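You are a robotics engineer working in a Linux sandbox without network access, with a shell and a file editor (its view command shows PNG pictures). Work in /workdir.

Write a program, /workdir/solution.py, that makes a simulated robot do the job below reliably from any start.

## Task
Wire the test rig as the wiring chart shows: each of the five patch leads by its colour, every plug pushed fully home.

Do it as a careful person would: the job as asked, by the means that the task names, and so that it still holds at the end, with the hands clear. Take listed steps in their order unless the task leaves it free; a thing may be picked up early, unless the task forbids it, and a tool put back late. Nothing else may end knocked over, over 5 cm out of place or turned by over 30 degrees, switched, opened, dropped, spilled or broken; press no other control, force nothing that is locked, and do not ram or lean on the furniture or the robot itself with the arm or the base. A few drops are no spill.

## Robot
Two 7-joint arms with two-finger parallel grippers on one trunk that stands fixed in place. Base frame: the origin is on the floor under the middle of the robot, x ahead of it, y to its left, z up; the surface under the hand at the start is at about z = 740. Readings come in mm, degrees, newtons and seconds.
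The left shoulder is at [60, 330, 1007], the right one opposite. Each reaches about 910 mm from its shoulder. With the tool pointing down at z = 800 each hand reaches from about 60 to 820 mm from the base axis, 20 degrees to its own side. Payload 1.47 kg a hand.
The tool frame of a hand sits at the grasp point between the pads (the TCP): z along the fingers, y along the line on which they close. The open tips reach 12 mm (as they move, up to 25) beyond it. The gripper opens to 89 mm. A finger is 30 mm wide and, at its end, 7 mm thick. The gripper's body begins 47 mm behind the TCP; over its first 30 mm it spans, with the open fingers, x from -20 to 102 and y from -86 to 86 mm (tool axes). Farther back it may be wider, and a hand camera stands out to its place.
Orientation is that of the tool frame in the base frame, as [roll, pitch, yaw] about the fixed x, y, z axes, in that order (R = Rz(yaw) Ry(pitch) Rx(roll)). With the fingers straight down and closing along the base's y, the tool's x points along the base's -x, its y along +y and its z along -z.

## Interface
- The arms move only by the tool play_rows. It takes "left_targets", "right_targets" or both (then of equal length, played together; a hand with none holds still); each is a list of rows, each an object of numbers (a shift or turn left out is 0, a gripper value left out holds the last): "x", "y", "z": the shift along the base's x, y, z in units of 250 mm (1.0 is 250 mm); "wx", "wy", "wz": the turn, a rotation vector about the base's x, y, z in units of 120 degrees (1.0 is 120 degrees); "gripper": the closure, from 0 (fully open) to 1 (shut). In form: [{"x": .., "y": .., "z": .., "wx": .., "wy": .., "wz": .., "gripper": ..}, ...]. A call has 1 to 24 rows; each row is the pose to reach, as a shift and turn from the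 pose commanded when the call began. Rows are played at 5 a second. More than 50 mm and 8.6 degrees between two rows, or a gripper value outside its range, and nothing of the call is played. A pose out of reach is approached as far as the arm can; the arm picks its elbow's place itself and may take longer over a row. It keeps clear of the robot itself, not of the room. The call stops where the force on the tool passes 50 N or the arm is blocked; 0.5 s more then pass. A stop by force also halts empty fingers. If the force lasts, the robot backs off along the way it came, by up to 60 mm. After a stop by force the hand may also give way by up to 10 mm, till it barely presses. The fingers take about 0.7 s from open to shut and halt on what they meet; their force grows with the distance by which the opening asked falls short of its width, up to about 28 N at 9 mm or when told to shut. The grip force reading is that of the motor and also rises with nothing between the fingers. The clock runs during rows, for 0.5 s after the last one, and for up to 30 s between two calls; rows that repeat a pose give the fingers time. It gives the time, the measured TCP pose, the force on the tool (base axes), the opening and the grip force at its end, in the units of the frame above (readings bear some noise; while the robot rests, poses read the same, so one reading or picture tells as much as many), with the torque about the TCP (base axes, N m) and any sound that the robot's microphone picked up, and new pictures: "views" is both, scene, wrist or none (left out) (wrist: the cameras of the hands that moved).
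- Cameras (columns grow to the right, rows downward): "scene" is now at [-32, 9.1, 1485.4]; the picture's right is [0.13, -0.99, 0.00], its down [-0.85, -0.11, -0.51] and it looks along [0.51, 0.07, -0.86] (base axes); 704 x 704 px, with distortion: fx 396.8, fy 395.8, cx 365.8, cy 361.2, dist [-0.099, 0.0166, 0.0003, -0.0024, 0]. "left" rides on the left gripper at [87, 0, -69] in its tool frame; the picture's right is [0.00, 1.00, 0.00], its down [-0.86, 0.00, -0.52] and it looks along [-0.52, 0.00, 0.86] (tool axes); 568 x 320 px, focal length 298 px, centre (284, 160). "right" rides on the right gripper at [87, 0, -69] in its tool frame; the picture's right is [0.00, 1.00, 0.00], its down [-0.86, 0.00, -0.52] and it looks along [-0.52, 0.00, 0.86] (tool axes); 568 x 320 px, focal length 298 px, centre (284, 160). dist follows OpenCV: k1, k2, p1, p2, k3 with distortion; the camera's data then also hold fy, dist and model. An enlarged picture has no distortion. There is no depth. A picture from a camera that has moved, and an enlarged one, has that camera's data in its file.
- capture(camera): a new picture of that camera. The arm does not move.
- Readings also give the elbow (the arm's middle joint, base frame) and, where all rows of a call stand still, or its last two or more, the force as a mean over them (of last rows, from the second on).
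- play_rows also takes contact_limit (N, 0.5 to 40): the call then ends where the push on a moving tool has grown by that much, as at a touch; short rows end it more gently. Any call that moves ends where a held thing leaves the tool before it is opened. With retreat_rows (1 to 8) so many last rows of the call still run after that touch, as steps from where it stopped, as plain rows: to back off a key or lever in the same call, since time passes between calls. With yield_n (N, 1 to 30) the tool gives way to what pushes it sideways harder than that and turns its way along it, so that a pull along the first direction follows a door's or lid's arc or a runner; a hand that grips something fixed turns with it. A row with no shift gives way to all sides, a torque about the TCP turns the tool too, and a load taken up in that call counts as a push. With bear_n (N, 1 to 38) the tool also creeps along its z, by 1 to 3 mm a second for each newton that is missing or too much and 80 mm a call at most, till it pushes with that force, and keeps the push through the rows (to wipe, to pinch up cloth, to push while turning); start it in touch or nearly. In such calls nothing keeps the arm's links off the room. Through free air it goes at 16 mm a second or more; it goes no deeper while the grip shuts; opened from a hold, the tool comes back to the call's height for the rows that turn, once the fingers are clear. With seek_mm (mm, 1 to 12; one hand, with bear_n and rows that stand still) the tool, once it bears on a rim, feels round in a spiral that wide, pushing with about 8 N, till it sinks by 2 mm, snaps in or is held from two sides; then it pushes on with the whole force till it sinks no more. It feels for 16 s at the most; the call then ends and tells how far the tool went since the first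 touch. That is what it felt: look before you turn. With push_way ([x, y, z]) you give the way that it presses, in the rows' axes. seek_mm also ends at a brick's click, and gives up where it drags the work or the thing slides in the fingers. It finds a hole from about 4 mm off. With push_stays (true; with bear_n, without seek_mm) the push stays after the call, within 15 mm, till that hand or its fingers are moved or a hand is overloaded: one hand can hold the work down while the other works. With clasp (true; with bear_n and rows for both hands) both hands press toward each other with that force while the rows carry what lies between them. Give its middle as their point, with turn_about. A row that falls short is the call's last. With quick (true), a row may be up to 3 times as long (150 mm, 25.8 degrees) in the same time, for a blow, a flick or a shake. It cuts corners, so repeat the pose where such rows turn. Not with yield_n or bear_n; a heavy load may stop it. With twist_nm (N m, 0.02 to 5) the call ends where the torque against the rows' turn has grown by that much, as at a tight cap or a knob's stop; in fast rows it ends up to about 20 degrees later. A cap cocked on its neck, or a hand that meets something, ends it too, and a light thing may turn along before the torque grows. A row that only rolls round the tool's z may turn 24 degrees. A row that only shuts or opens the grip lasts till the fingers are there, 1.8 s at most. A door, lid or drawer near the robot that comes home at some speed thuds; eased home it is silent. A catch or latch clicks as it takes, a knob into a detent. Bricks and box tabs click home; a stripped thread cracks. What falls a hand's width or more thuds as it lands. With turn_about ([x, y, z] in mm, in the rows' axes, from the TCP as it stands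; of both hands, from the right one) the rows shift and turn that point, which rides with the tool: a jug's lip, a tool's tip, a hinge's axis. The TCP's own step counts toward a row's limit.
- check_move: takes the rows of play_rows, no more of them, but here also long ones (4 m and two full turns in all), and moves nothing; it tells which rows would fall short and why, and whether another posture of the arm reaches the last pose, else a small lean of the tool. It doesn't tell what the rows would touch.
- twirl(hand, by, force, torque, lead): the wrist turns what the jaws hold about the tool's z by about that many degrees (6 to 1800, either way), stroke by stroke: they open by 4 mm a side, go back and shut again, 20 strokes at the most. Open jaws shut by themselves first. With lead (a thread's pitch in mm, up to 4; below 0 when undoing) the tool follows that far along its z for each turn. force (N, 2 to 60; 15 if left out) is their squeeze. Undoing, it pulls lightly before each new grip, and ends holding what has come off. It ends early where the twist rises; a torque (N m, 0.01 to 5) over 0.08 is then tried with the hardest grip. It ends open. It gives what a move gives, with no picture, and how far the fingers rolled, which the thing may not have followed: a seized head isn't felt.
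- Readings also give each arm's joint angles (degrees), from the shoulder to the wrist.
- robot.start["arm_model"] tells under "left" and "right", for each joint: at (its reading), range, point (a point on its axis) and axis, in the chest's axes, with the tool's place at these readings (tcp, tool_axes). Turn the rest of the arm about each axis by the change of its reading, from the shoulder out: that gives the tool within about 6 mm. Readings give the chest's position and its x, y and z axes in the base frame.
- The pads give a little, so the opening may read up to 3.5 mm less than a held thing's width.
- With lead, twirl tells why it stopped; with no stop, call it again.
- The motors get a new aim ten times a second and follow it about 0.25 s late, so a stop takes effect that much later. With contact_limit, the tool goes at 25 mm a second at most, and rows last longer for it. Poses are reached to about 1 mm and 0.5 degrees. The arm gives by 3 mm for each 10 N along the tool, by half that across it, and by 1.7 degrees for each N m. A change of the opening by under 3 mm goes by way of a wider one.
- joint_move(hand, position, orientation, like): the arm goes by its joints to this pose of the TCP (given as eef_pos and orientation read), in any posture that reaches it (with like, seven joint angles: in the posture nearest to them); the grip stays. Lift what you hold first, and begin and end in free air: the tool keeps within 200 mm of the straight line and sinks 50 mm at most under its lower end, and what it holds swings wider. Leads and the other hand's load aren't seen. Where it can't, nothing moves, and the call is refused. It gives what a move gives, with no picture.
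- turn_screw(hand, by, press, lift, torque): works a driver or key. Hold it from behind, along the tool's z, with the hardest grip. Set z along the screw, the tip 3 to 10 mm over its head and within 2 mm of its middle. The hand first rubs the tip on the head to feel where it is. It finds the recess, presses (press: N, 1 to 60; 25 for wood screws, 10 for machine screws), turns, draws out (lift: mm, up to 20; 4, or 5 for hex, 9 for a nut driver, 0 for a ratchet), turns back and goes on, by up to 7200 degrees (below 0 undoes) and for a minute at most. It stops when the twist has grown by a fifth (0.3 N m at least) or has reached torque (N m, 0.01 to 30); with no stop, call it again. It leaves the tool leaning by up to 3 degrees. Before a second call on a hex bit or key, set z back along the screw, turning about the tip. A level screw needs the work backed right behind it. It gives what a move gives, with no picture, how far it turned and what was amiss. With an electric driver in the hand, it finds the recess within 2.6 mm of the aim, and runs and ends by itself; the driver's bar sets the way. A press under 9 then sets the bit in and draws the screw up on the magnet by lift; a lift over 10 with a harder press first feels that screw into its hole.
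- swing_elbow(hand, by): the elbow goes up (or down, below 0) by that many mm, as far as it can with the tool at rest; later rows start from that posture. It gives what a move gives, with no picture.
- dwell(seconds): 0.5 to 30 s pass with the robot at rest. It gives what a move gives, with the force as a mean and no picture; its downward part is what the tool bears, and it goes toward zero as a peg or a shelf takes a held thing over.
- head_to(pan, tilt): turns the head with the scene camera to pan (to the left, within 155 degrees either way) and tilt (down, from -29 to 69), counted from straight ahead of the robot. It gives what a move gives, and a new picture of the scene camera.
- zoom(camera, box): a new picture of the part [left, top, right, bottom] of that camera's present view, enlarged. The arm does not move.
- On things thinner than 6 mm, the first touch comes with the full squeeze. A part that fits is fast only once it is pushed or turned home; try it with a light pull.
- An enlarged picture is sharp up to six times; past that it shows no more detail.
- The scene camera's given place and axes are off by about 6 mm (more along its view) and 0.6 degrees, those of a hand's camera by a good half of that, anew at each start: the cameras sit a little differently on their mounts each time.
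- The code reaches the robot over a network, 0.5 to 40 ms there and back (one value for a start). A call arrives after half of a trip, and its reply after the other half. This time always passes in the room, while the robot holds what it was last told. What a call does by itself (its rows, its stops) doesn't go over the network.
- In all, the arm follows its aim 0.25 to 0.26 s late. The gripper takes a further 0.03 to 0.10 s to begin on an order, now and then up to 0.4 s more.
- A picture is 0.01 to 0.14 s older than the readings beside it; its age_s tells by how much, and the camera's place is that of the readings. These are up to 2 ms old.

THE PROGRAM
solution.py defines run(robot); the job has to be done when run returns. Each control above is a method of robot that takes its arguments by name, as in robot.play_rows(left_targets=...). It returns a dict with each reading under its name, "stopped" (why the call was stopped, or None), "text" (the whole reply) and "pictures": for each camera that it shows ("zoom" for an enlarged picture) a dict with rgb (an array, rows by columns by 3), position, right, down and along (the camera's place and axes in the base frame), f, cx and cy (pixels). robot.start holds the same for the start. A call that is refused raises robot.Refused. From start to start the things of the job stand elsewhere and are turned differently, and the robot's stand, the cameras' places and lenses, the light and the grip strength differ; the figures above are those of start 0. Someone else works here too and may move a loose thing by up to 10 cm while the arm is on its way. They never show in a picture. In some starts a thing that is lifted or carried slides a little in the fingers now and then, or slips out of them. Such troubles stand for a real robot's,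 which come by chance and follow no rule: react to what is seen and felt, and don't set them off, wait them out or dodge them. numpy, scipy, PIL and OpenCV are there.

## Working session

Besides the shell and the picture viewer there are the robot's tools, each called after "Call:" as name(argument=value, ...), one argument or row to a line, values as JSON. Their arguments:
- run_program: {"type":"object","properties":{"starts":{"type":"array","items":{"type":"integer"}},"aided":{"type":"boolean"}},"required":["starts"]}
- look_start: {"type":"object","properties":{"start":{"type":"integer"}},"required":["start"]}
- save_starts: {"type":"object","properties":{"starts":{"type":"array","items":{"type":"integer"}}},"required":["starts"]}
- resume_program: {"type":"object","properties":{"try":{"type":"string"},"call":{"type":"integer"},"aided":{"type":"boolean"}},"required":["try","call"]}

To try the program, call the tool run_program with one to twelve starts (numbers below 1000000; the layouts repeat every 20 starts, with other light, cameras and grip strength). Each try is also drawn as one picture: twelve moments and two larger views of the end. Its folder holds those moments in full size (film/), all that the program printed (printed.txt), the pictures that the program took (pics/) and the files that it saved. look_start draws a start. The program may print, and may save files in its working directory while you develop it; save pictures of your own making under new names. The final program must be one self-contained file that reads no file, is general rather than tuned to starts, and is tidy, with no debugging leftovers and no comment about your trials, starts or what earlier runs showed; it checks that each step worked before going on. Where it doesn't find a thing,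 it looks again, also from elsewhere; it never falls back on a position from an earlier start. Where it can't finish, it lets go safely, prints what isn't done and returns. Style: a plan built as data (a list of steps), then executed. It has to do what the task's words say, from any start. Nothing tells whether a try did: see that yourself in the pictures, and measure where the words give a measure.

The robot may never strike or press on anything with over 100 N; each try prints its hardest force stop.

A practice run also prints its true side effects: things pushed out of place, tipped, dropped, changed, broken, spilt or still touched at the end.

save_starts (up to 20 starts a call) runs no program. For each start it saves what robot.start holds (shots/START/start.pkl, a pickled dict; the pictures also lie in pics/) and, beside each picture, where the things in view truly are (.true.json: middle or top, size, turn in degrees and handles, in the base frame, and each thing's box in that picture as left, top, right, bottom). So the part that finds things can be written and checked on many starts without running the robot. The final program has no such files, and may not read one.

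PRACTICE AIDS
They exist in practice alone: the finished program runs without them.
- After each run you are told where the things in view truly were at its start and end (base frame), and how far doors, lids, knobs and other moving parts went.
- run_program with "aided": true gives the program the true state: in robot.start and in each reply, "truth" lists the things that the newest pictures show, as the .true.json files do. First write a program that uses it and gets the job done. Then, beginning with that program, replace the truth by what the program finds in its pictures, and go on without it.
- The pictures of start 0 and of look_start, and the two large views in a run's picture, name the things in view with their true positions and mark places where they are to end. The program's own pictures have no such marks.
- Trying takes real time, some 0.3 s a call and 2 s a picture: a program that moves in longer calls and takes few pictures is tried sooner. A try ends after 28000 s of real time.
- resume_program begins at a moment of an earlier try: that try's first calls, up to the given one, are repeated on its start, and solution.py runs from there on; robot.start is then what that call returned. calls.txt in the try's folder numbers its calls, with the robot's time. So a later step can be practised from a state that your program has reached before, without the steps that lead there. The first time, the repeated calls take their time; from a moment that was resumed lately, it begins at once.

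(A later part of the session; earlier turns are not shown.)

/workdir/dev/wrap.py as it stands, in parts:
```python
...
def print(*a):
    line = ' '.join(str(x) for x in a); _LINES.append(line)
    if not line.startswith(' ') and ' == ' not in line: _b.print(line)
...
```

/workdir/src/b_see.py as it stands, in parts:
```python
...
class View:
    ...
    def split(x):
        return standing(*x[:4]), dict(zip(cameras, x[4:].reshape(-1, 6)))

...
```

View /workdir/runs/039_start1002/film.png

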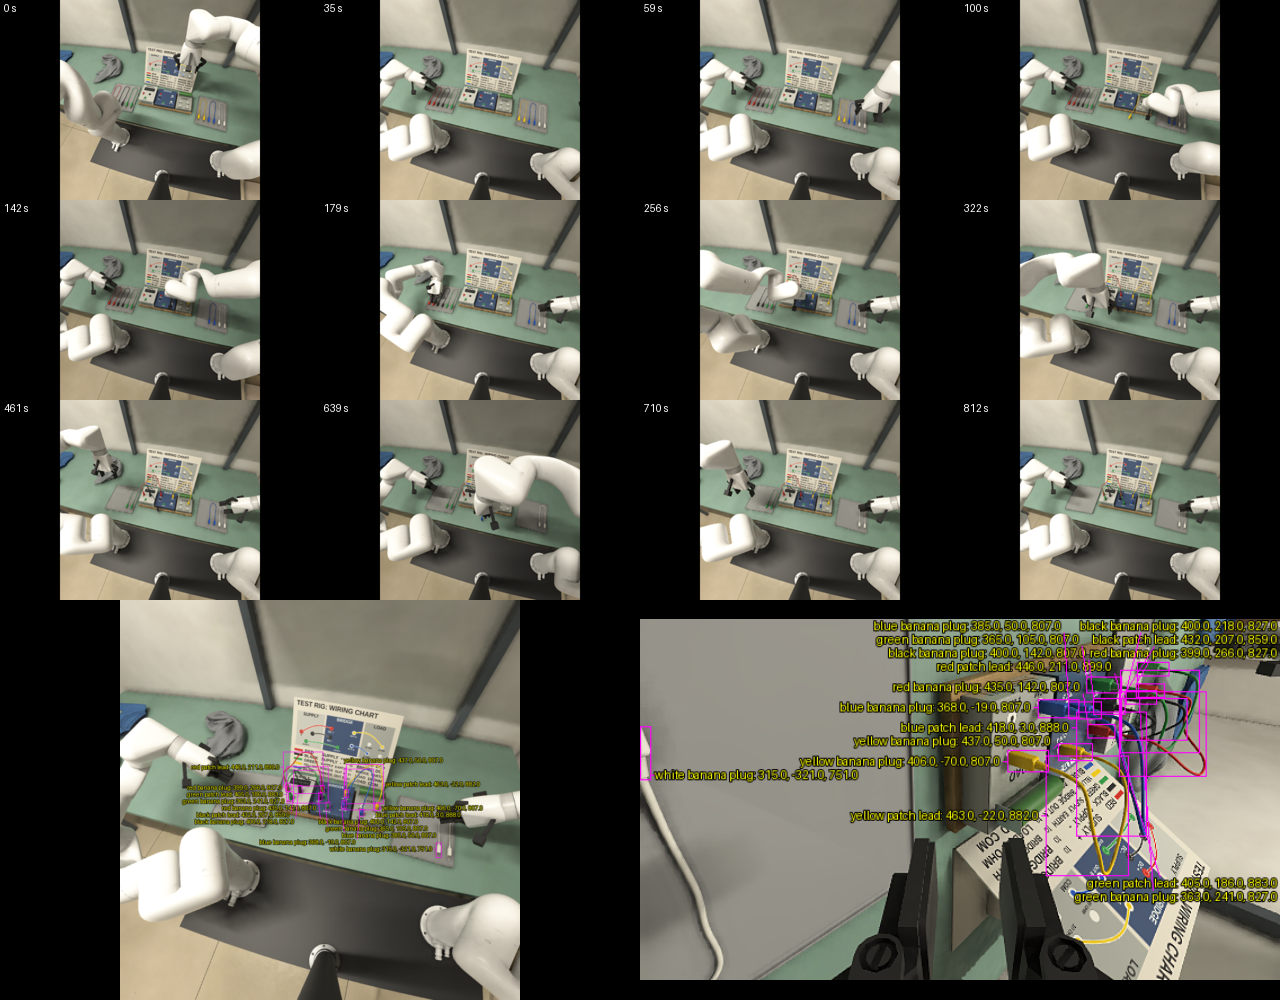

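```bash
cd /workdir; cat > dev/verify.py <<'P'
"""End positions (copied from run_program's reply) against the sockets of the chart."""
import sys, re, numpy as np
WANT = {'red': [(-12,172,827),(22,48,807)], 'black': [(-12,124,827),(-13,48,807)], 'green': [(-48,148,827),(-48,12,807)],
        'yellow': [(22,-44,807),(-10,-164,807)], 'blue': [(-30,-44,807),(-48,-112,807)]}
for line in open(sys.argv[1]):
    if not line.strip(): continue
    name, rest = line.split(':', 1)
    v = np.array(rest.split(), float).reshape(5, 2, 3)
    got, want = [], []
    for c, pair in zip(WANT, v):
        got += sorted(pair.tolist(), key=lambda p: -p[1]); want += sorted(WANT[c], key=lambda p: -p[1])
    got, want = np.array(got), np.array(want, float)
    a, b = want[:, :2] - want[:, :2].mean(0), got[:, :2] - got[:, :2].mean(0)
    t = np.arctan2((a[:,0]*b[:,1]-a[:,1]*b[:,0]).sum(), (a*b).sum())
    R = np.array([[np.cos(t), -np.sin(t)], [np.sin(t), np.cos(t)]])
    mid = got[:, :2].mean(0) - R @ want[:, :2].mean(0)
    print(name, 'rig', mid.round(), round(np.degrees(t), 1), 'worst xy %.1f' % np.linalg.norm(a @ R.T - b, axis=1).max(), 'worst z', np.abs(got[:,2]-want[:,2]).max())
P
cat > dev/ends039.txt <<'E'
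1000: 492 88 807 458 212 827 457 88 807 458 164 827 422 188 827 422 52 807 492 -4 807 460 -124 807 440 -4 807 422 -72 807
1001: 442 38 807 408 162 827 407 38 807 408 114 827 372 138 827 372 2 807 442 -54 807 410 -174 807 390 -54 807 372 -122 807
1002: 435 142 807 399 266 827 400 142 807 400 218 827 363 241 827 365 105 807 437 50 807 406 -70 807 385 50 807 368 -19 807
1003: 492 38 807 458 162 827 457 38 807 458 114 827 422 138 827 422 2 807 492 -54 807 460 -174 807 422 -122 807 440 -54 807
1004: 492 88 807 458 212 827 457 88 807 458 164 827 422 188 827 422 52 807 492 -4 807 460 -124 807 440 -4 807 422 -72 807
1005: 442 38 807 408 162 827 407 38 807 408 114 827 372 138 827 372 2 807 442 -54 807 410 -174 807 390 -54 807 372 -122 807
1006: 435 35 807 396 158 827 400 34 807 398 110 827 361 132 827 367 -3 807 439 -57 807 412 -178 807 387 -59 807 372 -127 807
1007: 440 -18 807 406 106 827 405 -18 807 406 58 827 370 82 827 369 -53 807 440 -110 807 407 -230 807 387 -110 807 369 -177 807
1008: 480 93 807 444 217 827 445 92 807 445 169 827 409 192 827 410 56 807 481 1 807 450 -119 807 429 0 807 412 -68 807
1009: 492 38 807 458 162 827 457 38 807 458 114 827 422 138 827 422 2 807 492 -54 807 460 -174 807 440 -54 807 422 -122 807
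E
python3 dev/verify.py dev/ends039.txt
python3 - <<'P'
import glob
from PIL import Image, ImageDraw
tiles=[]
for d in sorted(glob.glob('runs/039_*')):
    ps=sorted(glob.glob(d+'/pics/*.png'))
    print(d,len(ps),[p.split('/')[-1] for p in ps[-4:]])
P
```

```text
1000 rig [470.  40.] 0.0 worst xy 0.0 worst z 0.0
1001 rig [420. -10.] -0.0 worst xy 0.0 worst z 0.0
1002 rig [414.  94.] 1.0 worst xy 0.7 worst z 0.0
1003 rig [470. -10.] -0.0 worst xy 0.0 worst z 0.0
1004 rig [470.  40.] 0.0 worst xy 0.0 worst z 0.0
1005 rig [420. -10.] -0.0 worst xy 0.0 worst z 0.0
1006 rig [415. -14.] 2.4 worst xy 0.6 worst z 0.0
1007 rig [418. -66.] -0.2 worst xy 0.9 worst z 0.0
1008 rig [458.  45.] 0.7 worst xy 0.6 worst z 0.0
1009 rig [470. -10.] -0.0 worst xy 0.0 worst z 0.0
runs/039_start1000 80 ['410_zoom.png', '411_zoom.png', '412_zoom.png', '413_zoom.png']
runs/039_start1001 80 ['396_zoom.png', '397_zoom.png', '398_zoom.png', '399_zoom.png']
runs/039_start1002 118 ['569_zoom.png', '570_zoom.png', '571_zoom.png', '572_zoom.png']
runs/039_start1003 88 ['442_zoom.png', '443_zoom.png', '444_zoom.png', '445_zoom.png']
runs/039_start1004 80 ['403_zoom.png', '404_zoom.png', '405_zoom.png', '406_zoom.png']
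runs/039_start1005 80 ['388_zoom.png', '389_zoom.png', '390_zoom.png', '391_zoom.png']
runs/039_start1006 80 ['392_zoom.png', '393_zoom.png', '394_zoom.png', '395_zoom.png']
runs/039_start1007 80 ['415_zoom.png', '416_zoom.png', '417_zoom.png', '418_zoom.png']
runs/039_start1008 86 ['424_zoom.png', '425_zoom.png', '426_zoom.png', '427_zoom.png']
runs/039_start1009 80 ['406_zoom.png', '407_zoom.png', '408_zoom.png', '409_zoom.png']
```

```bash
cd /workdir; python3 - <<'P'
import glob
from PIL import Image, ImageDraw
runs=sorted(glob.glob('runs/039_*'))
for part,name in ((runs[:5],'v/end1.png'),(runs[5:],'v/end2.png')):
    W=Image.new('RGB',(1500,5*300))
    for r,d in enumerate(part):
        ps=sorted(glob.glob(d+'/pics/*.png'))[-4:]
        x=0
        for p in (ps[0],ps[2],ps[1],ps[3]):
            im=Image.open(p).convert('RGB'); w=int(im.width*300/im.height)
            im=im.resize((w,300),Image.LANCZOS)
            if w>450: im=im.crop(((w-450)//2,0,(w-450)//2+450,300)); w=450
            W.paste(im,(x,r*300)); x+=w
        ImageDraw.Draw(W).text((4,r*300+4),d[-4:],fill='yellow')
    W.save(name)
P
```

```text
(no output)
```

View /workdir/v/end1.png

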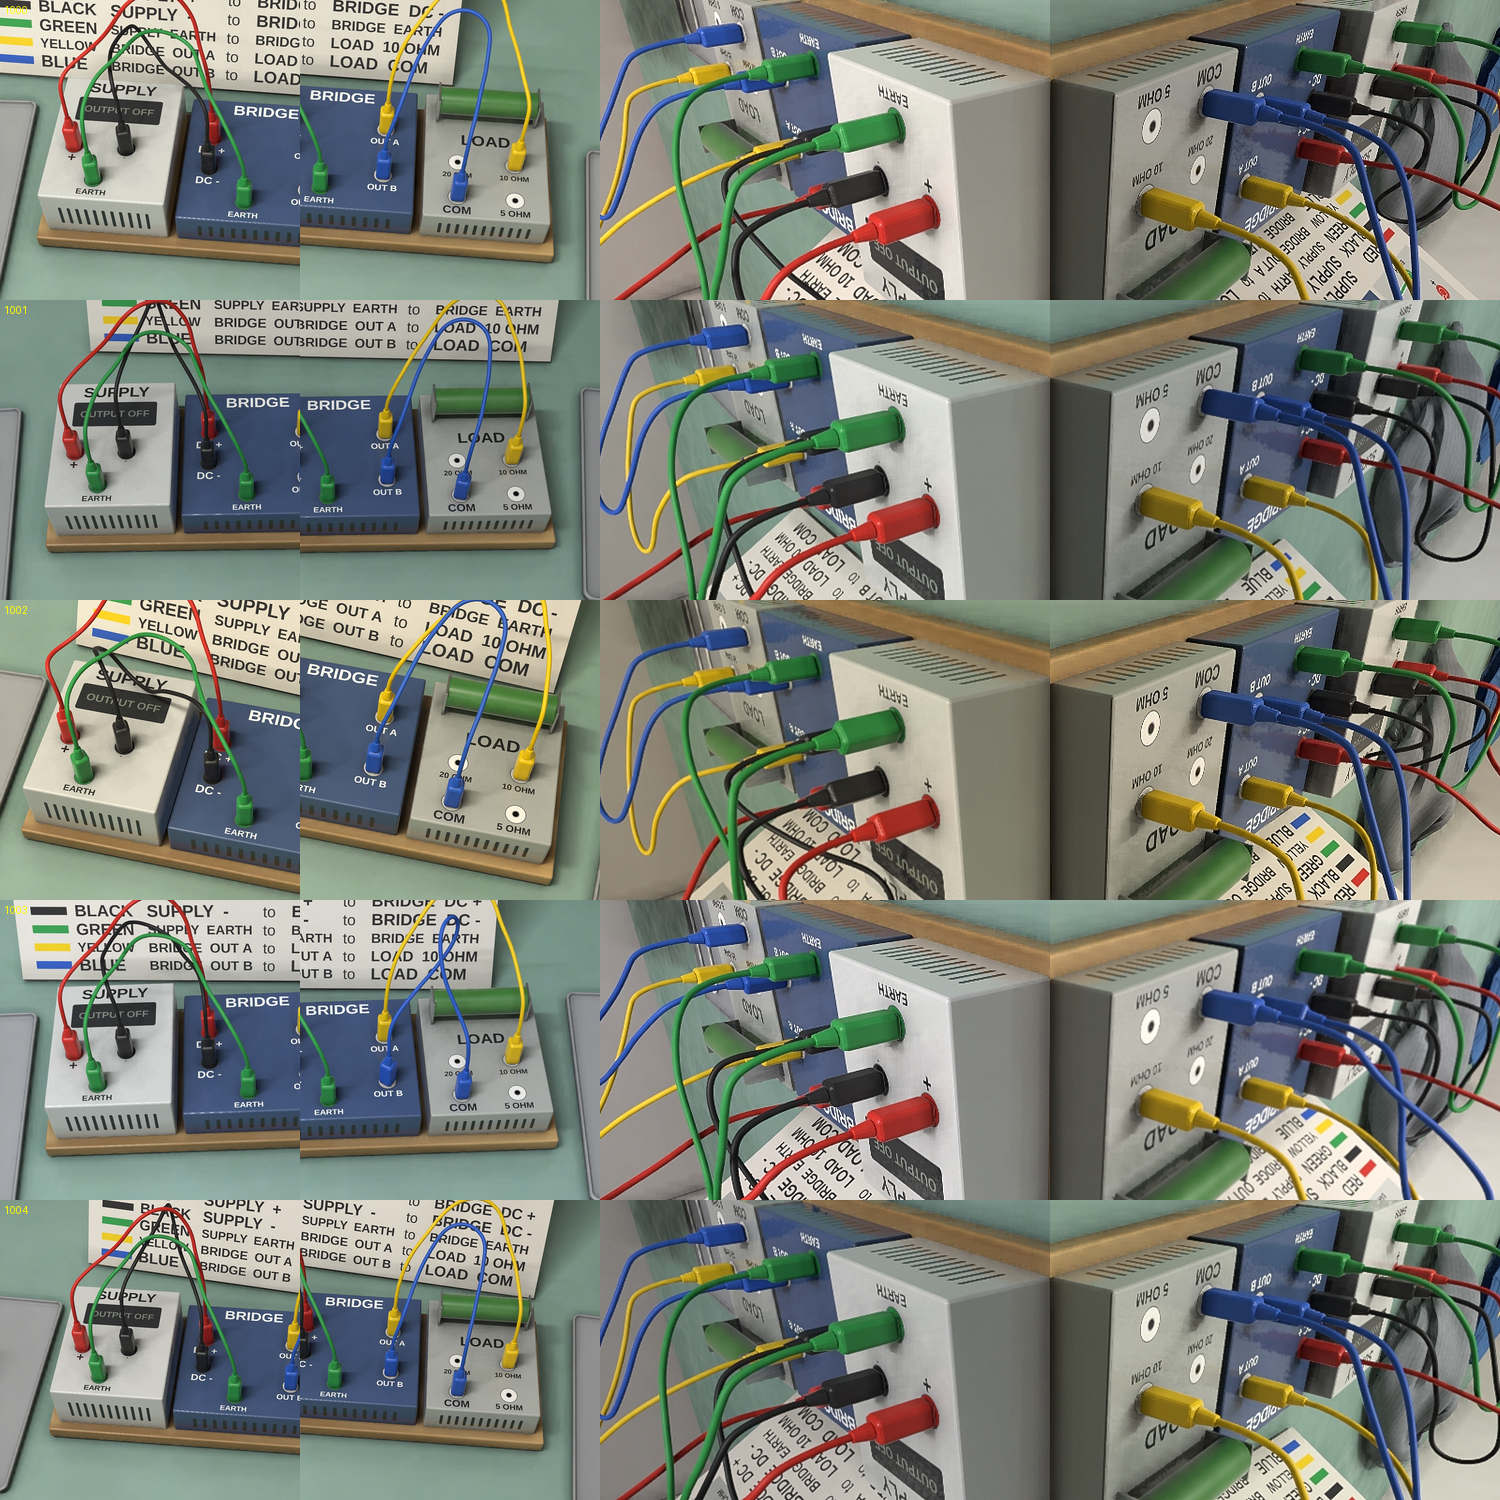

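View /workdir/v/end2.png

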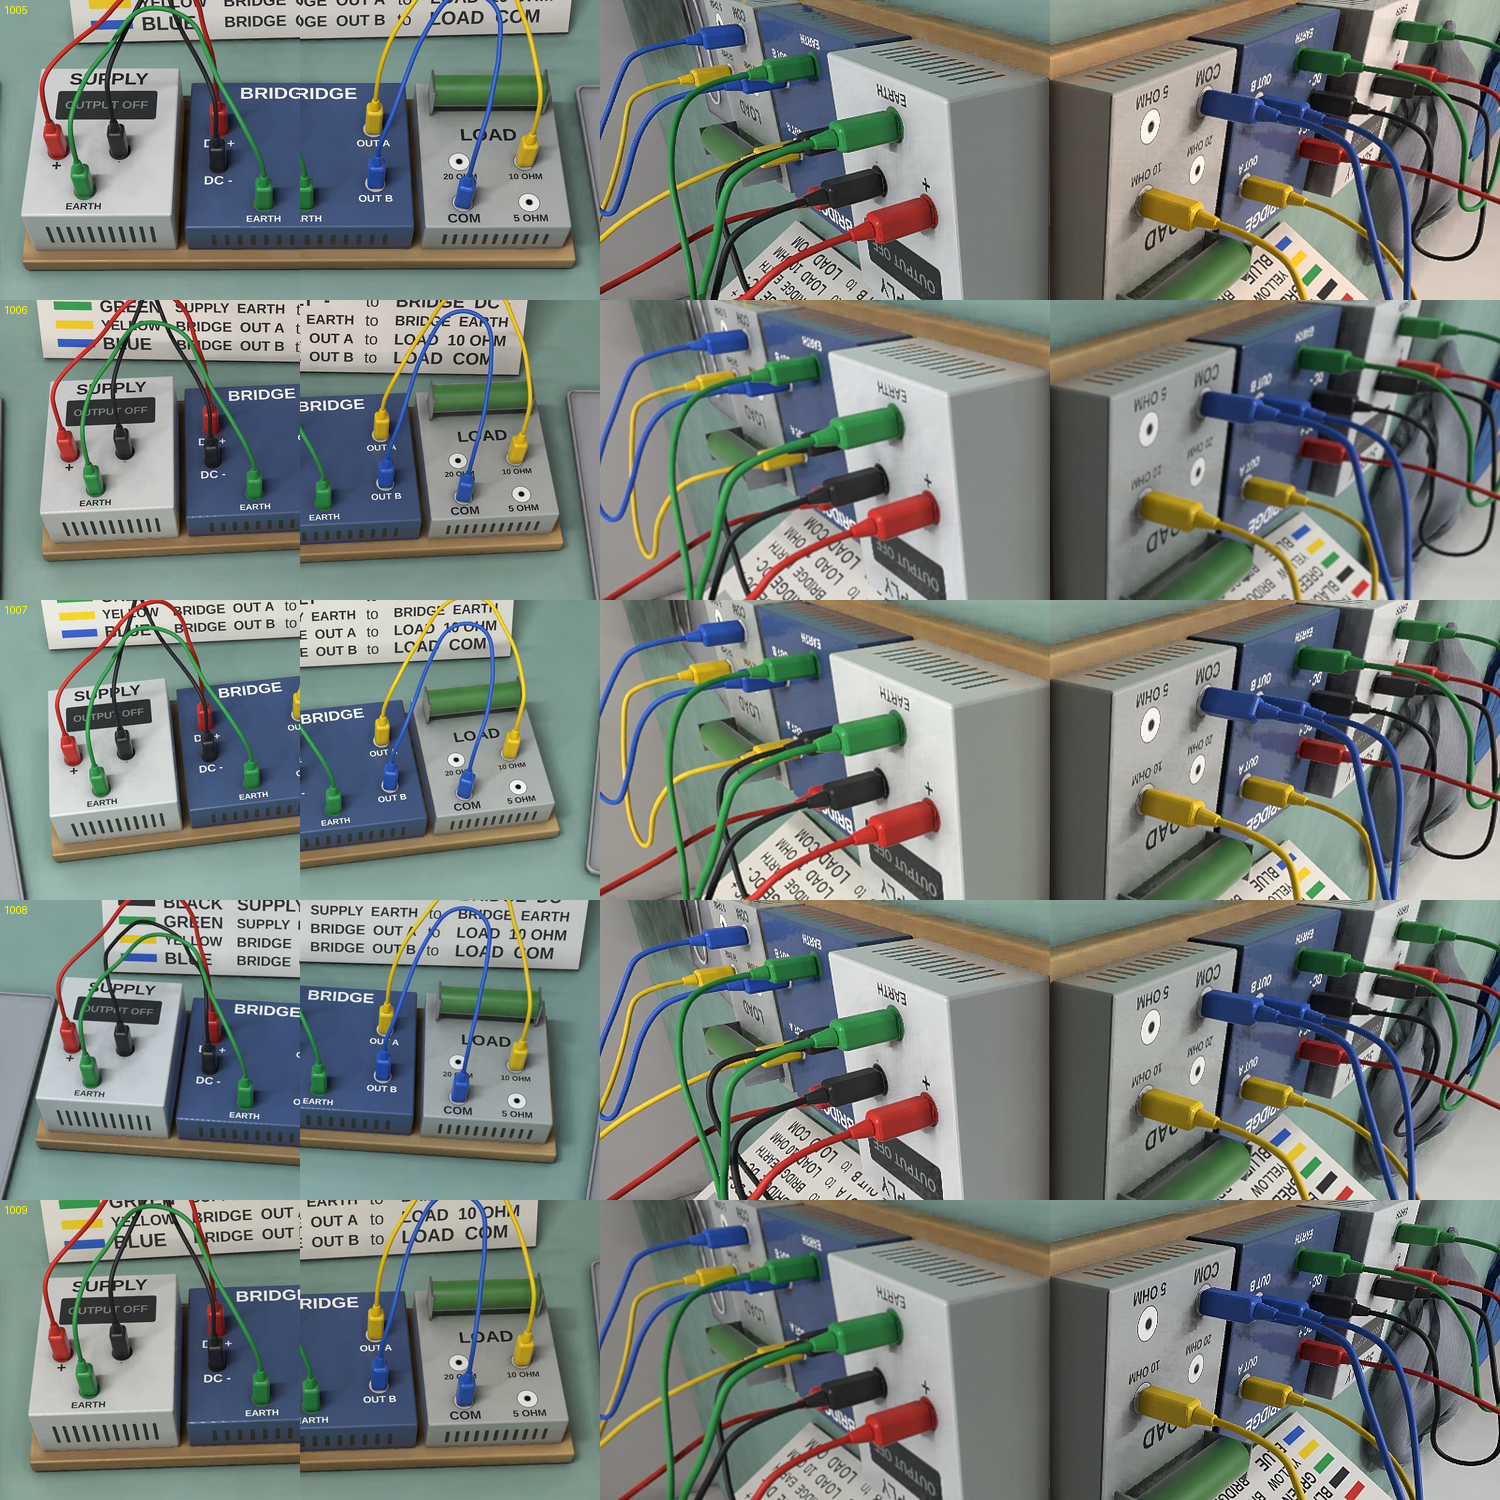

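Call:
run_program(
  starts=[1010,1011,1012,1013,1014,1015,1016,1017,1018,1019],
)

```text
start 1010: the program ran to its end; ended at 525 s after 363 calls; force stops 0; side effects: none; picture: runs/040_start1010/film.png
truly, at the start (base frame, mm): red patch lead middle [439.0, 361.0, 748.0]; red banana plug middle [336.0, 386.0, 751.0], turned -93.0 degrees; red banana plug middle [334.0, 346.0, 751.0], turned -93.0 degrees; black patch lead middle [436.0, 285.0, 748.0]; black banana plug middle [332.0, 310.0, 751.0], turned -93.0 degrees; black banana plug middle [330.0, 270.0, 751.0], turned -93.0 degrees; green patch lead middle [432.0, 209.0, 748.0]; green banana plug middle [328.0, 234.0, 751.0], turned -93.0 degrees; green banana plug middle [326.0, 194.0, 751.0], turned -93.0 degrees; yellow patch lead middle [360.0, -336.0, 748.0]; yellow banana plug middle [255.0, -319.0, 751.0], turned -88.0 degrees; yellow banana plug middle [256.0, -359.0, 751.0], turned -88.0 degrees; blue patch lead middle [363.0, -412.0, 748.0]; blue banana plug middle [257.0, -395.0, 751.0], turned -88.0 degrees; blue banana plug middle [258.0, -435.0, 751.0], turned -88.0 degrees; test rig middle [420.0, -60.0, 783.0], turned -90.0 degrees
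truly, at the end (base frame, mm): red patch lead middle [437.0, 41.0, 913.0]; red banana plug middle [442.0, -12.0, 807.0], turned 91.0 degrees; red banana plug middle [408.0, 112.0, 827.0], turned -91.0 degrees; black patch lead middle [453.0, 27.0, 887.0]; black banana plug middle [407.0, -12.0, 807.0], turned -179.0 degrees; black banana plug middle [408.0, 64.0, 827.0], turned -90.0 degrees; green patch lead middle [413.0, 23.0, 891.0]; green banana plug middle [372.0, 88.0, 827.0], turned -90.0 degrees; green banana plug middle [372.0, -48.0, 807.0], turned 1.0 degrees; yellow patch lead middle [462.0, -172.0, 891.0]; yellow banana plug middle [442.0, -104.0, 807.0], turned -90.0 degrees; yellow banana plug middle [410.0, -224.0, 807.0], turned -105.0 degrees; blue patch lead middle [422.0, -154.0, 887.0]; blue banana plug middle [390.0, -104.0, 807.0], turned -180.0 degrees; blue banana plug middle [372.0, -172.0, 807.0], turned -106.0 degrees; second lead tray middle [331.0, -413.0, 744.0], turned -88.0 degrees
All five leads are connected.

start 1011: the program ran to its end; ended at 502 s after 356 calls; force stops 0; side effects: none; picture: runs/040_start1011/film.png
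truly, at the start (base frame, mm): red patch lead middle [440.0, 416.0, 748.0]; red banana plug middle [335.0, 438.0, 751.0], turned -91.0 degrees; red banana plug middle [334.0, 398.0, 751.0], turned -91.0 degrees; black patch lead middle [438.0, 340.0, 748.0]; black banana plug middle [334.0, 362.0, 751.0], turned -91.0 degrees; black banana plug middle [333.0, 322.0, 751.0], turned -91.0 degrees; green patch lead middle [437.0, 264.0, 748.0]; green banana plug middle [332.0, 286.0, 751.0], turned -91.0 degrees; green banana plug middle [331.0, 246.0, 751.0], turned -91.0 degrees; yellow patch lead middle [412.0, -282.0, 748.0]; yellow banana plug middle [306.0, -266.0, 751.0], turned -88.0 degrees; yellow banana plug middle [308.0, -306.0, 751.0], turned -88.0 degrees; blue patch lead middle [415.0, -358.0, 748.0]; blue banana plug middle [309.0, -342.0, 751.0], turned -88.0 degrees; blue banana plug middle [311.0, -382.0, 751.0], turned -88.0 degrees; test rig middle [408.0, -11.0, 783.0], turned -91.0 degrees
truly, at the end (base frame, mm): red patch lead middle [436.0, 95.0, 909.0]; red banana plug middle [431.0, 37.0, 807.0], turned 90.0 degrees; red banana plug middle [398.0, 162.0, 827.0], turned -91.0 degrees; black patch lead middle [443.0, 78.0, 886.0]; black banana plug middle [396.0, 38.0, 807.0], turned 180.0 degrees; black banana plug middle [398.0, 114.0, 827.0], turned -91.0 degrees; green patch lead middle [403.0, 73.0, 893.0]; green banana plug middle [362.0, 138.0, 827.0], turned -91.0 degrees; green banana plug middle [361.0, 2.0, 807.0], turned 0.0 degrees; yellow patch lead middle [449.0, -123.0, 891.0]; yellow banana plug middle [430.0, -55.0, 807.0], turned -91.0 degrees; yellow banana plug middle [396.0, -174.0, 807.0], turned -106.0 degrees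; blue patch lead middle [409.0, -105.0, 887.0]; blue banana plug middle [378.0, -54.0, 807.0], turned 179.0 degrees; blue banana plug middle [359.0, -122.0, 807.0], turned -106.0 degrees; white banana plug middle [312.0, -418.0, 751.0], turned -88.0 degrees
All five leads are connected.

start 1012: the program ran to its end; ended at 535 s after 369 calls; force stops 0; side effects: none; picture: runs/040_start1012/film.png
truly, at the start (base frame, mm): red patch lead middle [426.0, 428.0, 748.0]; red banana plug middle [320.0, 433.0, 751.0], turned -82.0 degrees; red banana plug middle [325.0, 394.0, 751.0], turned -82.0 degrees; black patch lead middle [437.0, 353.0, 748.0]; black banana plug middle [330.0, 358.0, 751.0], turned -82.0 degrees; black banana plug middle [335.0, 319.0, 751.0], turned -82.0 degrees; green patch lead middle [447.0, 277.0, 748.0]; green banana plug middle [340.0, 283.0, 751.0], turned -82.0 degrees; green banana plug middle [346.0, 243.0, 751.0], turned -82.0 degrees; yellow patch lead middle [418.0, -321.0, 748.0]; yellow banana plug middle [325.0, -269.0, 751.0], turned -108.0 degrees; yellow banana plug middle [313.0, -307.0, 751.0], turned -108.0 degrees; blue patch lead middle [395.0, -393.0, 748.0]; blue banana plug middle [301.0, -341.0, 751.0], turned -108.0 degrees; blue banana plug middle [289.0, -379.0, 751.0], turned -108.0 degrees; test rig middle [424.0, -9.0, 783.0], turned -89.0 degrees
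truly, at the end (base frame, mm): red patch lead middle [444.0, 94.0, 912.0]; red banana plug middle [446.0, 39.0, 807.0], turned 91.0 degrees; red banana plug middle [409.0, 163.0, 827.0], turned -90.0 degrees; black patch lead middle [456.0, 79.0, 887.0]; black banana plug middle [411.0, 39.0, 807.0], turned -179.0 degrees; black banana plug middle [410.0, 115.0, 827.0], turned -89.0 degrees; green patch lead middle [414.0, 73.0, 897.0]; green banana plug middle [374.0, 138.0, 827.0], turned -89.0 degrees; green banana plug middle [376.0, 2.0, 807.0], turned 1.0 degrees; yellow patch lead middle [471.0, -125.0, 887.0]; yellow banana plug middle [447.0, -53.0, 807.0], turned -179.0 degrees; yellow banana plug middle [417.0, -173.0, 807.0], turned -89.0 degrees; blue patch lead middle [428.0, -104.0, 887.0]; blue banana plug middle [395.0, -54.0, 807.0], turned -179.0 degrees; blue banana plug middle [378.0, -122.0, 807.0], turned -104.0 degrees; second lead tray middle [365.0, -383.0, 744.0], turned -108.0 degrees
All five leads are connected.

start 1013: the program ran to its end; ended at 640 s after 446 calls; force stops 0; side effects: none; picture: runs/040_start1013/film.png
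truly, at the start (base frame, mm): red patch lead middle [466.0, 482.0, 748.0]; red banana plug middle [359.0, 488.0, 751.0], turned -82.0 degrees; red banana plug middle [364.0, 448.0, 751.0], turned -82.0 degrees; black patch lead middle [476.0, 407.0, 748.0]; black banana plug middle [369.0, 412.0, 751.0], turned -82.0 degrees; black banana plug middle [375.0, 373.0, 751.0], turned -82.0 degrees; green patch lead middle [487.0, 332.0, 748.0]; green banana plug middle [380.0, 337.0, 751.0], turned -82.0 degrees; green banana plug middle [385.0, 298.0, 751.0], turned -82.0 degrees; yellow patch lead middle [485.0, -238.0, 748.0]; yellow banana plug middle [380.0, -216.0, 751.0], turned -91.0 degrees; yellow banana plug middle [380.0, -256.0, 751.0], turned -91.0 degrees; blue patch lead middle [484.0, -314.0, 748.0]; blue banana plug middle [379.0, -292.0, 751.0], turned -91.0 degrees; blue banana plug middle [379.0, -332.0, 751.0], turned -91.0 degrees; test rig middle [459.0, 40.0, 783.0], turned -91.0 degrees
truly, at the end (base frame, mm): red patch lead middle [482.0, 142.0, 911.0]; red banana plug middle [482.0, 87.0, 807.0], turned 90.0 degrees; red banana plug middle [450.0, 212.0, 827.0], turned -91.0 degrees; black patch lead middle [492.0, 125.0, 892.0]; black banana plug middle [447.0, 88.0, 807.0], turned 179.0 degrees; black banana plug middle [449.0, 164.0, 827.0], turned -91.0 degrees; green patch lead middle [452.0, 123.0, 896.0]; green banana plug middle [413.0, 188.0, 827.0], turned -91.0 degrees; green banana plug middle [412.0, 52.0, 807.0], turned 0.0 degrees; yellow patch lead middle [505.0, -77.0, 882.0]; yellow banana plug middle [481.0, -5.0, 807.0], turned 179.0 degrees; yellow banana plug middle [447.0, -124.0, 807.0], turned -91.0 degrees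; blue patch lead middle [458.0, -44.0, 895.0]; blue banana plug middle [429.0, -4.0, 807.0], turned -91.0 degrees; blue banana plug middle [410.0, -72.0, 807.0], turned -91.0 degrees; white banana plug middle [379.0, -368.0, 751.0], turned -94.0 degrees
connect blue LOAD COM: the plug left the fingers
connect blue BRIDGE OUT B: the plug left the fingers
connect blue BRIDGE OUT B: the plug left the fingers
All five leads are connected.

start 1014: the program ran to its end; ended at 558 s after 394 calls; force stops 0; side effects: none; picture: runs/040_start1014/film.png
truly, at the start (base frame, mm): red patch lead middle [438.0, 358.0, 748.0]; red banana plug middle [335.0, 383.0, 751.0], turned -93.0 degrees; red banana plug middle [333.0, 344.0, 751.0], turned -93.0 degrees; black patch lead middle [435.0, 282.0, 748.0]; black banana plug middle [331.0, 308.0, 751.0], turned -93.0 degrees; black banana plug middle [329.0, 268.0, 751.0], turned -93.0 degrees; green patch lead middle [431.0, 206.0, 748.0]; green banana plug middle [327.0, 232.0, 751.0], turned -93.0 degrees; green banana plug middle [325.0, 192.0, 751.0], turned -93.0 degrees; yellow patch lead middle [442.0, -361.0, 748.0]; yellow banana plug middle [343.0, -322.0, 751.0], turned -100.0 degrees; yellow banana plug middle [335.0, -361.0, 751.0], turned -101.0 degrees; blue patch lead middle [428.0, -436.0, 748.0]; blue banana plug middle [329.0, -397.0, 751.0], turned -100.0 degrees; blue banana plug middle [321.0, -436.0, 751.0], turned -101.0 degrees; first lead tray middle [403.0, 284.0, 744.0], turned -93.0 degrees
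truly, at the end (base frame, mm): red patch lead middle [433.0, 39.0, 911.0]; red banana plug middle [432.0, -17.0, 807.0], turned 89.0 degrees; red banana plug middle [399.0, 108.0, 827.0], turned -92.0 degrees; black patch lead middle [444.0, 23.0, 885.0]; black banana plug middle [397.0, -16.0, 807.0], turned 180.0 degrees; black banana plug middle [398.0, 60.0, 827.0], turned -91.0 degrees; green patch lead middle [404.0, 19.0, 891.0]; green banana plug middle [363.0, 84.0, 827.0], turned -91.0 degrees; green banana plug middle [361.0, -52.0, 807.0], turned 0.0 degrees; yellow patch lead middle [455.0, -188.0, 871.0]; yellow banana plug middle [430.0, -109.0, 807.0], turned 179.0 degrees; yellow banana plug middle [397.0, -228.0, 807.0], turned -121.0 degrees; blue patch lead middle [408.0, -163.0, 887.0]; blue banana plug middle [379.0, -108.0, 807.0], turned 179.0 degrees; blue banana plug middle [360.0, -176.0, 807.0], turned -121.0 degrees; white banana plug middle [315.0, -471.0, 751.0], turned -100.0 degrees
All five leads are connected.

start 1015: the program ran to its end; ended at 512 s after 356 calls; force stops 0; side effects: none; picture: runs/040_start1015/film.png
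truly, at the start (base frame, mm): red patch lead middle [483.0, 411.0, 748.0]; red banana plug middle [377.0, 425.0, 751.0], turned -87.0 degrees; red banana plug middle [379.0, 385.0, 751.0], turned -87.0 degrees; black patch lead middle [487.0, 334.0, 748.0]; black banana plug middle [381.0, 349.0, 751.0], turned -87.0 degrees; black banana plug middle [383.0, 309.0, 751.0], turned -87.0 degrees; green patch lead middle [491.0, 259.0, 748.0]; green banana plug middle [385.0, 273.0, 751.0], turned -87.0 degrees; green banana plug middle [387.0, 233.0, 751.0], turned -87.0 degrees; yellow patch lead middle [464.0, -285.0, 748.0]; yellow banana plug middle [358.0, -270.0, 751.0], turned -87.0 degrees; yellow banana plug middle [361.0, -310.0, 751.0], turned -87.0 degrees; blue patch lead middle [469.0, -361.0, 748.0]; blue banana plug middle [363.0, -346.0, 751.0], turned -87.0 degrees; blue banana plug middle [365.0, -386.0, 751.0], turned -87.0 degrees; test rig middle [465.0, -14.0, 783.0], turned -91.0 degrees
truly, at the end (base frame, mm): red patch lead middle [487.0, 90.0, 912.0]; red banana plug middle [488.0, 34.0, 807.0], turned 89.0 degrees; red banana plug middle [455.0, 158.0, 827.0], turned -91.0 degrees; black patch lead middle [501.0, 77.0, 876.0]; black banana plug middle [453.0, 34.0, 807.0], turned 179.0 degrees; black banana plug middle [454.0, 110.0, 827.0], turned -91.0 degrees; green patch lead middle [460.0, 70.0, 890.0]; green banana plug middle [419.0, 135.0, 827.0], turned -91.0 degrees; green banana plug middle [417.0, -1.0, 807.0], turned 0.0 degrees; yellow patch lead middle [504.0, -125.0, 894.0]; yellow banana plug middle [486.0, -58.0, 807.0], turned -91.0 degrees; yellow banana plug middle [453.0, -178.0, 807.0], turned -90.0 degrees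; blue patch lead middle [466.0, -104.0, 890.0]; blue banana plug middle [434.0, -57.0, 807.0], turned 179.0 degrees; blue banana plug middle [415.0, -125.0, 807.0], turned -91.0 degrees; white banana plug middle [367.0, -422.0, 751.0], turned -87.0 degrees
All five leads are connected.

start 1016: the program ran to its end; ended at 515 s after 356 calls; force stops 0; side effects: none; picture: runs/040_start1016/film.png
truly, at the start (base frame, mm): red patch lead middle [423.0, 419.0, 748.0]; red banana plug middle [318.0, 432.0, 751.0], turned -86.0 degrees; red banana plug middle [320.0, 393.0, 751.0], turned -87.0 degrees; black patch lead middle [428.0, 343.0, 748.0]; black banana plug middle [322.0, 357.0, 751.0], turned -86.0 degrees; black banana plug middle [325.0, 317.0, 751.0], turned -87.0 degrees; green patch lead middle [433.0, 267.0, 748.0]; green banana plug middle [327.0, 281.0, 751.0], turned -86.0 degrees; green banana plug middle [329.0, 241.0, 751.0], turned -87.0 degrees; yellow patch lead middle [377.0, -291.0, 748.0]; yellow banana plug middle [273.0, -264.0, 751.0], turned -93.0 degrees; yellow banana plug middle [271.0, -304.0, 751.0], turned -94.0 degrees; blue patch lead middle [372.0, -367.0, 748.0]; blue banana plug middle [269.0, -340.0, 751.0], turned -93.0 degrees; blue banana plug middle [266.0, -380.0, 751.0], turned -94.0 degrees; wiring chart middle [661.0, -6.0, 873.0], turned -85.0 degrees
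truly, at the end (base frame, mm): red patch lead middle [444.0, 97.0, 910.0]; red banana plug middle [437.0, 39.0, 807.0], turned 88.0 degrees; red banana plug middle [407.0, 164.0, 827.0], turned -92.0 degrees; black patch lead middle [447.0, 75.0, 894.0]; black banana plug middle [402.0, 41.0, 807.0], turned 179.0 degrees; black banana plug middle [406.0, 116.0, 827.0], turned -93.0 degrees; green patch lead middle [408.0, 74.0, 896.0]; green banana plug middle [371.0, 142.0, 827.0], turned -92.0 degrees; green banana plug middle [366.0, 6.0, 807.0], turned -2.0 degrees; yellow patch lead middle [452.0, -119.0, 891.0]; yellow banana plug middle [434.0, -53.0, 807.0], turned -94.0 degrees; yellow banana plug middle [398.0, -171.0, 807.0], turned -92.0 degrees; blue patch lead middle [412.0, -99.0, 889.0]; blue banana plug middle [382.0, -51.0, 807.0], turned 178.0 degrees; blue banana plug middle [362.0, -118.0, 807.0], turned -93.0 degrees; second lead tray middle [340.0, -365.0, 744.0], turned -94.0 degrees
All five leads are connected.

start 1017: the program ran to its end; ended at 532 s after 367 calls; force stops 0; side effects: none; picture: runs/040_start1017/film.png
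truly, at the start (base frame, mm): red patch lead middle [460.0, 315.0, 748.0]; red banana plug middle [354.0, 332.0, 751.0], turned -88.0 degrees; red banana plug middle [356.0, 292.0, 751.0], turned -88.0 degrees; black patch lead middle [463.0, 239.0, 748.0]; black banana plug middle [357.0, 256.0, 751.0], turned -88.0 degrees; black banana plug middle [358.0, 216.0, 751.0], turned -88.0 degrees; green patch lead middle [465.0, 163.0, 748.0]; green banana plug middle [360.0, 180.0, 751.0], turned -88.0 degrees; green banana plug middle [361.0, 140.0, 751.0], turned -88.0 degrees; yellow patch lead middle [452.0, -380.0, 748.0]; yellow banana plug middle [348.0, -359.0, 751.0], turned -90.0 degrees; yellow banana plug middle [347.0, -399.0, 751.0], turned -90.0 degrees; blue patch lead middle [452.0, -456.0, 748.0]; blue banana plug middle [347.0, -435.0, 751.0], turned -90.0 degrees; blue banana plug middle [347.0, -475.0, 751.0], turned -90.0 degrees; wiring chart middle [717.0, -101.0, 873.0], turned -95.0 degrees
truly, at the end (base frame, mm): red patch lead middle [480.0, -11.0, 912.0]; red banana plug middle [482.0, -65.0, 807.0], turned 93.0 degrees; red banana plug middle [451.0, 60.0, 827.0], turned -92.0 degrees; black patch lead middle [496.0, -23.0, 878.0]; black banana plug middle [447.0, -64.0, 807.0], turned 179.0 degrees; black banana plug middle [450.0, 12.0, 827.0], turned -92.0 degrees; green patch lead middle [451.0, -30.0, 899.0]; green banana plug middle [414.0, 37.0, 827.0], turned -91.0 degrees; green banana plug middle [412.0, -99.0, 807.0], turned -16.0 degrees; yellow patch lead middle [498.0, -225.0, 893.0]; yellow banana plug middle [480.0, -157.0, 807.0], turned -92.0 degrees; yellow banana plug middle [446.0, -276.0, 807.0], turned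 -106.0 degrees; blue patch lead middle [457.0, -210.0, 889.0]; blue banana plug middle [429.0, -156.0, 807.0], turned 178.0 degrees; blue banana plug middle [409.0, -223.0, 807.0], turned -121.0 degrees; white banana plug middle [347.0, -511.0, 751.0], turned -90.0 degrees
All five leads are connected.

start 1018: the program ran to its end; ended at 593 s after 409 calls; force stops 0; side effects: none; picture: runs/040_start1018/film.png
truly, at the start (base frame, mm): red patch lead middle [412.0, 411.0, 748.0]; red banana plug middle [307.0, 431.0, 751.0], turned -90.0 degrees; red banana plug middle [307.0, 391.0, 751.0], turned -90.0 degrees; black patch lead middle [412.0, 335.0, 748.0]; black banana plug middle [307.0, 355.0, 751.0], turned -90.0 degrees; black banana plug middle [307.0, 315.0, 751.0], turned -90.0 degrees; green patch lead middle [412.0, 259.0, 748.0]; green banana plug middle [307.0, 279.0, 751.0], turned -90.0 degrees; green banana plug middle [307.0, 239.0, 751.0], turned -90.0 degrees; yellow patch lead middle [432.0, -293.0, 748.0]; yellow banana plug middle [328.0, -269.0, 751.0], turned -92.0 degrees; yellow banana plug middle [327.0, -309.0, 751.0], turned -92.0 degrees; blue patch lead middle [429.0, -369.0, 748.0]; blue banana plug middle [325.0, -345.0, 751.0], turned -92.0 degrees; blue banana plug middle [324.0, -385.0, 751.0], turned -92.0 degrees; first lead tray middle [380.0, 335.0, 744.0], turned -90.0 degrees
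truly, at the end (base frame, mm): red patch lead middle [441.0, 94.0, 911.0]; red banana plug middle [448.0, 39.0, 807.0], turned 95.0 degrees; red banana plug middle [404.0, 160.0, 827.0], turned -86.0 degrees; black patch lead middle [449.0, 96.0, 870.0]; black banana plug middle [413.0, 36.0, 807.0], turned -175.0 degrees; black banana plug middle [408.0, 112.0, 827.0], turned -85.0 degrees; green patch lead middle [417.0, 72.0, 889.0]; green banana plug middle [370.0, 133.0, 827.0], turned -85.0 degrees; green banana plug middle [381.0, -2.0, 807.0], turned 5.0 degrees; yellow patch lead middle [478.0, -117.0, 894.0]; yellow banana plug middle [455.0, -53.0, 807.0], turned -86.0 degrees; yellow banana plug middle [432.0, -175.0, 807.0], turned -85.0 degrees; blue patch lead middle [437.0, -104.0, 891.0]; blue banana plug middle [403.0, -57.0, 807.0], turned -175.0 degrees; blue banana plug middle [390.0, -126.0, 807.0], turned -101.0 degrees; second lead tray middle [398.0, -368.0, 744.0], turned -92.0 degrees
connect black BRIDGE DC -: the black plug has slid too far in the fingers
All five leads are connected.

start 1019: the program ran to its end; ended at 521 s after 361 calls; force stops 0; side effects: none; picture: runs/040_start1019/film.png
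truly, at the start (base frame, mm): red patch lead middle [412.0, 427.0, 748.0]; red banana plug middle [306.0, 443.0, 751.0], turned -88.0 degrees; red banana plug middle [307.0, 403.0, 751.0], turned -88.0 degrees; black patch lead middle [414.0, 350.0, 748.0]; black banana plug middle [309.0, 367.0, 751.0], turned -88.0 degrees; black banana plug middle [310.0, 327.0, 751.0], turned -88.0 degrees; green patch lead middle [416.0, 274.0, 748.0]; green banana plug middle [311.0, 291.0, 751.0], turned -88.0 degrees; green banana plug middle [312.0, 251.0, 751.0], turned -88.0 degrees; yellow patch lead middle [423.0, -302.0, 748.0]; yellow banana plug middle [323.0, -266.0, 751.0], turned -99.0 degrees; yellow banana plug middle [317.0, -305.0, 751.0], turned -99.0 degrees; blue patch lead middle [411.0, -377.0, 748.0]; blue banana plug middle [311.0, -341.0, 751.0], turned -99.0 degrees; blue banana plug middle [305.0, -380.0, 751.0], turned -99.0 degrees; first lead tray middle [382.0, 350.0, 744.0], turned -88.0 degrees
truly, at the end (base frame, mm): red patch lead middle [433.0, 88.0, 911.0]; red banana plug middle [434.0, 33.0, 807.0], turned 90.0 degrees; red banana plug middle [401.0, 157.0, 827.0], turned -91.0 degrees; black patch lead middle [444.0, 71.0, 891.0]; black banana plug middle [399.0, 33.0, 807.0], turned -180.0 degrees; black banana plug middle [400.0, 109.0, 827.0], turned -91.0 degrees; green patch lead middle [404.0, 69.0, 894.0]; green banana plug middle [365.0, 134.0, 827.0], turned -90.0 degrees; green banana plug middle [363.0, -2.0, 807.0], turned -1.0 degrees; yellow patch lead middle [449.0, -127.0, 894.0]; yellow banana plug middle [433.0, -59.0, 807.0], turned -91.0 degrees; yellow banana plug middle [399.0, -179.0, 807.0], turned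 -106.0 degrees; blue patch lead middle [411.0, -109.0, 889.0]; blue banana plug middle [381.0, -58.0, 807.0], turned 178.0 degrees; blue banana plug middle [362.0, -126.0, 807.0], turned -106.0 degrees; white banana plug middle [299.0, -416.0, 751.0], turned -99.0 degrees
All five leads are connected.
```

```bash
cd /workdir; cat > dev/ends040.txt <<'E'
1010: 442 -12 807 408 112 827 407 -12 807 408 64 827 372 88 827 372 -48 807 442 -104 807 410 -224 807 390 -104 807 372 -172 807
1011: 431 37 807 398 162 827 396 38 807 398 114 827 362 138 827 361 2 807 430 -55 807 396 -174 807 378 -54 807 359 -122 807
1012: 446 39 807 409 163 827 411 39 807 410 115 827 374 138 827 376 2 807 447 -53 807 417 -173 807 395 -54 807 378 -122 807
1013: 482 87 807 450 212 827 447 88 807 449 164 827 413 188 827 412 52 807 481 -5 807 447 -124 807 429 -4 807 410 -72 807
1014: 432 -17 807 399 108 827 397 -16 807 398 60 827 363 84 827 361 -52 807 430 -109 807 397 -228 807 379 -108 807 360 -176 807
1015: 488 34 807 455 158 827 453 34 807 454 110 827 419 135 827 417 -1 807 486 -58 807 453 -178 807 434 -57 807 415 -125 807
1016: 437 39 807 407 164 827 402 41 807 406 116 827 371 142 827 366 6 807 434 -53 807 398 -171 807 382 -51 807 362 -118 807
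1017: 482 -65 807 451 60 827 447 -64 807 450 12 827 414 37 827 412 -99 807 480 -157 807 446 -276 807 429 -156 807 409 -223 807
1018: 448 39 807 404 160 827 413 36 807 408 112 827 370 133 827 381 -2 807 455 -53 807 432 -175 807 403 -57 807 390 -126 807
1019: 434 33 807 401 157 827 399 33 807 400 109 827 365 134 827 363 -2 807 433 -59 807 399 -179 807 381 -58 807 362 -126 807
E
python3 dev/verify.py dev/ends040.txt
python3 - <<'P'
import glob
from PIL import Image, ImageDraw
runs=sorted(glob.glob('runs/040_*'))
for part,name in ((runs[:5],'v/end3.png'),(runs[5:],'v/end4.png')):
    W=Image.new('RGB',(1500,5*300))
    for r,d in enumerate(part):
        ps=sorted(glob.glob(d+'/pics/*.png'))[-4:]
        x=0
        for p in (ps[0],ps[2],ps[1],ps[3]):
            im=Image.open(p).convert('RGB'); w=int(im.width*300/im.height)
            im=im.resize((w,300),Image.LANCZOS)
            if w>450: im=im.crop(((w-450)//2,0,(w-450)//2+450,300)); w=450
            W.paste(im,(x,r*300)); x+=w
        ImageDraw.Draw(W).text((4,r*300+4),d[-4:],fill='yellow')
    W.save(name)
P
for d in runs/039_* runs/040_*; do cmp -s $d/solution.py solution.py || echo differs $d; done; cat runs/040_start1013/printed.txt; grep -n -v -E "play_rows$|zoom$|dwell$|check_move$" runs/040_start1013/calls.txt | head -40
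```

```text
1010 rig [420. -60.] 0.0 worst xy 0.0 worst z 0.0
1011 rig [408. -10.] -0.7 worst xy 0.5 worst z 0.0
1012 rig [424.  -9.] 1.0 worst xy 0.6 worst z 0.0
1013 rig [459.  40.] -0.8 worst xy 0.5 worst z 0.0
1014 rig [409. -64.] -0.7 worst xy 0.7 worst z 0.0
1015 rig [465. -14.] -0.8 worst xy 0.6 worst z 0.0
1016 rig [414.  -8.] -2.0 worst xy 0.6 worst z 0.0
1017 rig [ 459. -112.] -1.2 worst xy 0.7 worst z 0.0
1018 rig [429. -11.] 4.4 worst xy 0.5 worst z 0.0
1019 rig [411. -15.] -0.6 worst xy 0.7 worst z 0.0
connect blue LOAD COM: the plug left the fingers
connect blue BRIDGE OUT B: the plug left the fingers
connect blue BRIDGE OUT B: the plug left the fingers
All five leads are connected.
2:2 3.9 s joint_move
4:4 7.1 s joint_move
5:5 8.3 s head_to
8:8 11.2 s head_to
104:104 142.3 s joint_move
250:250 353.9 s joint_move
311:311 443.3 s joint_move
340:340 484.6 s joint_move
375:375 537.4 s joint_move
```

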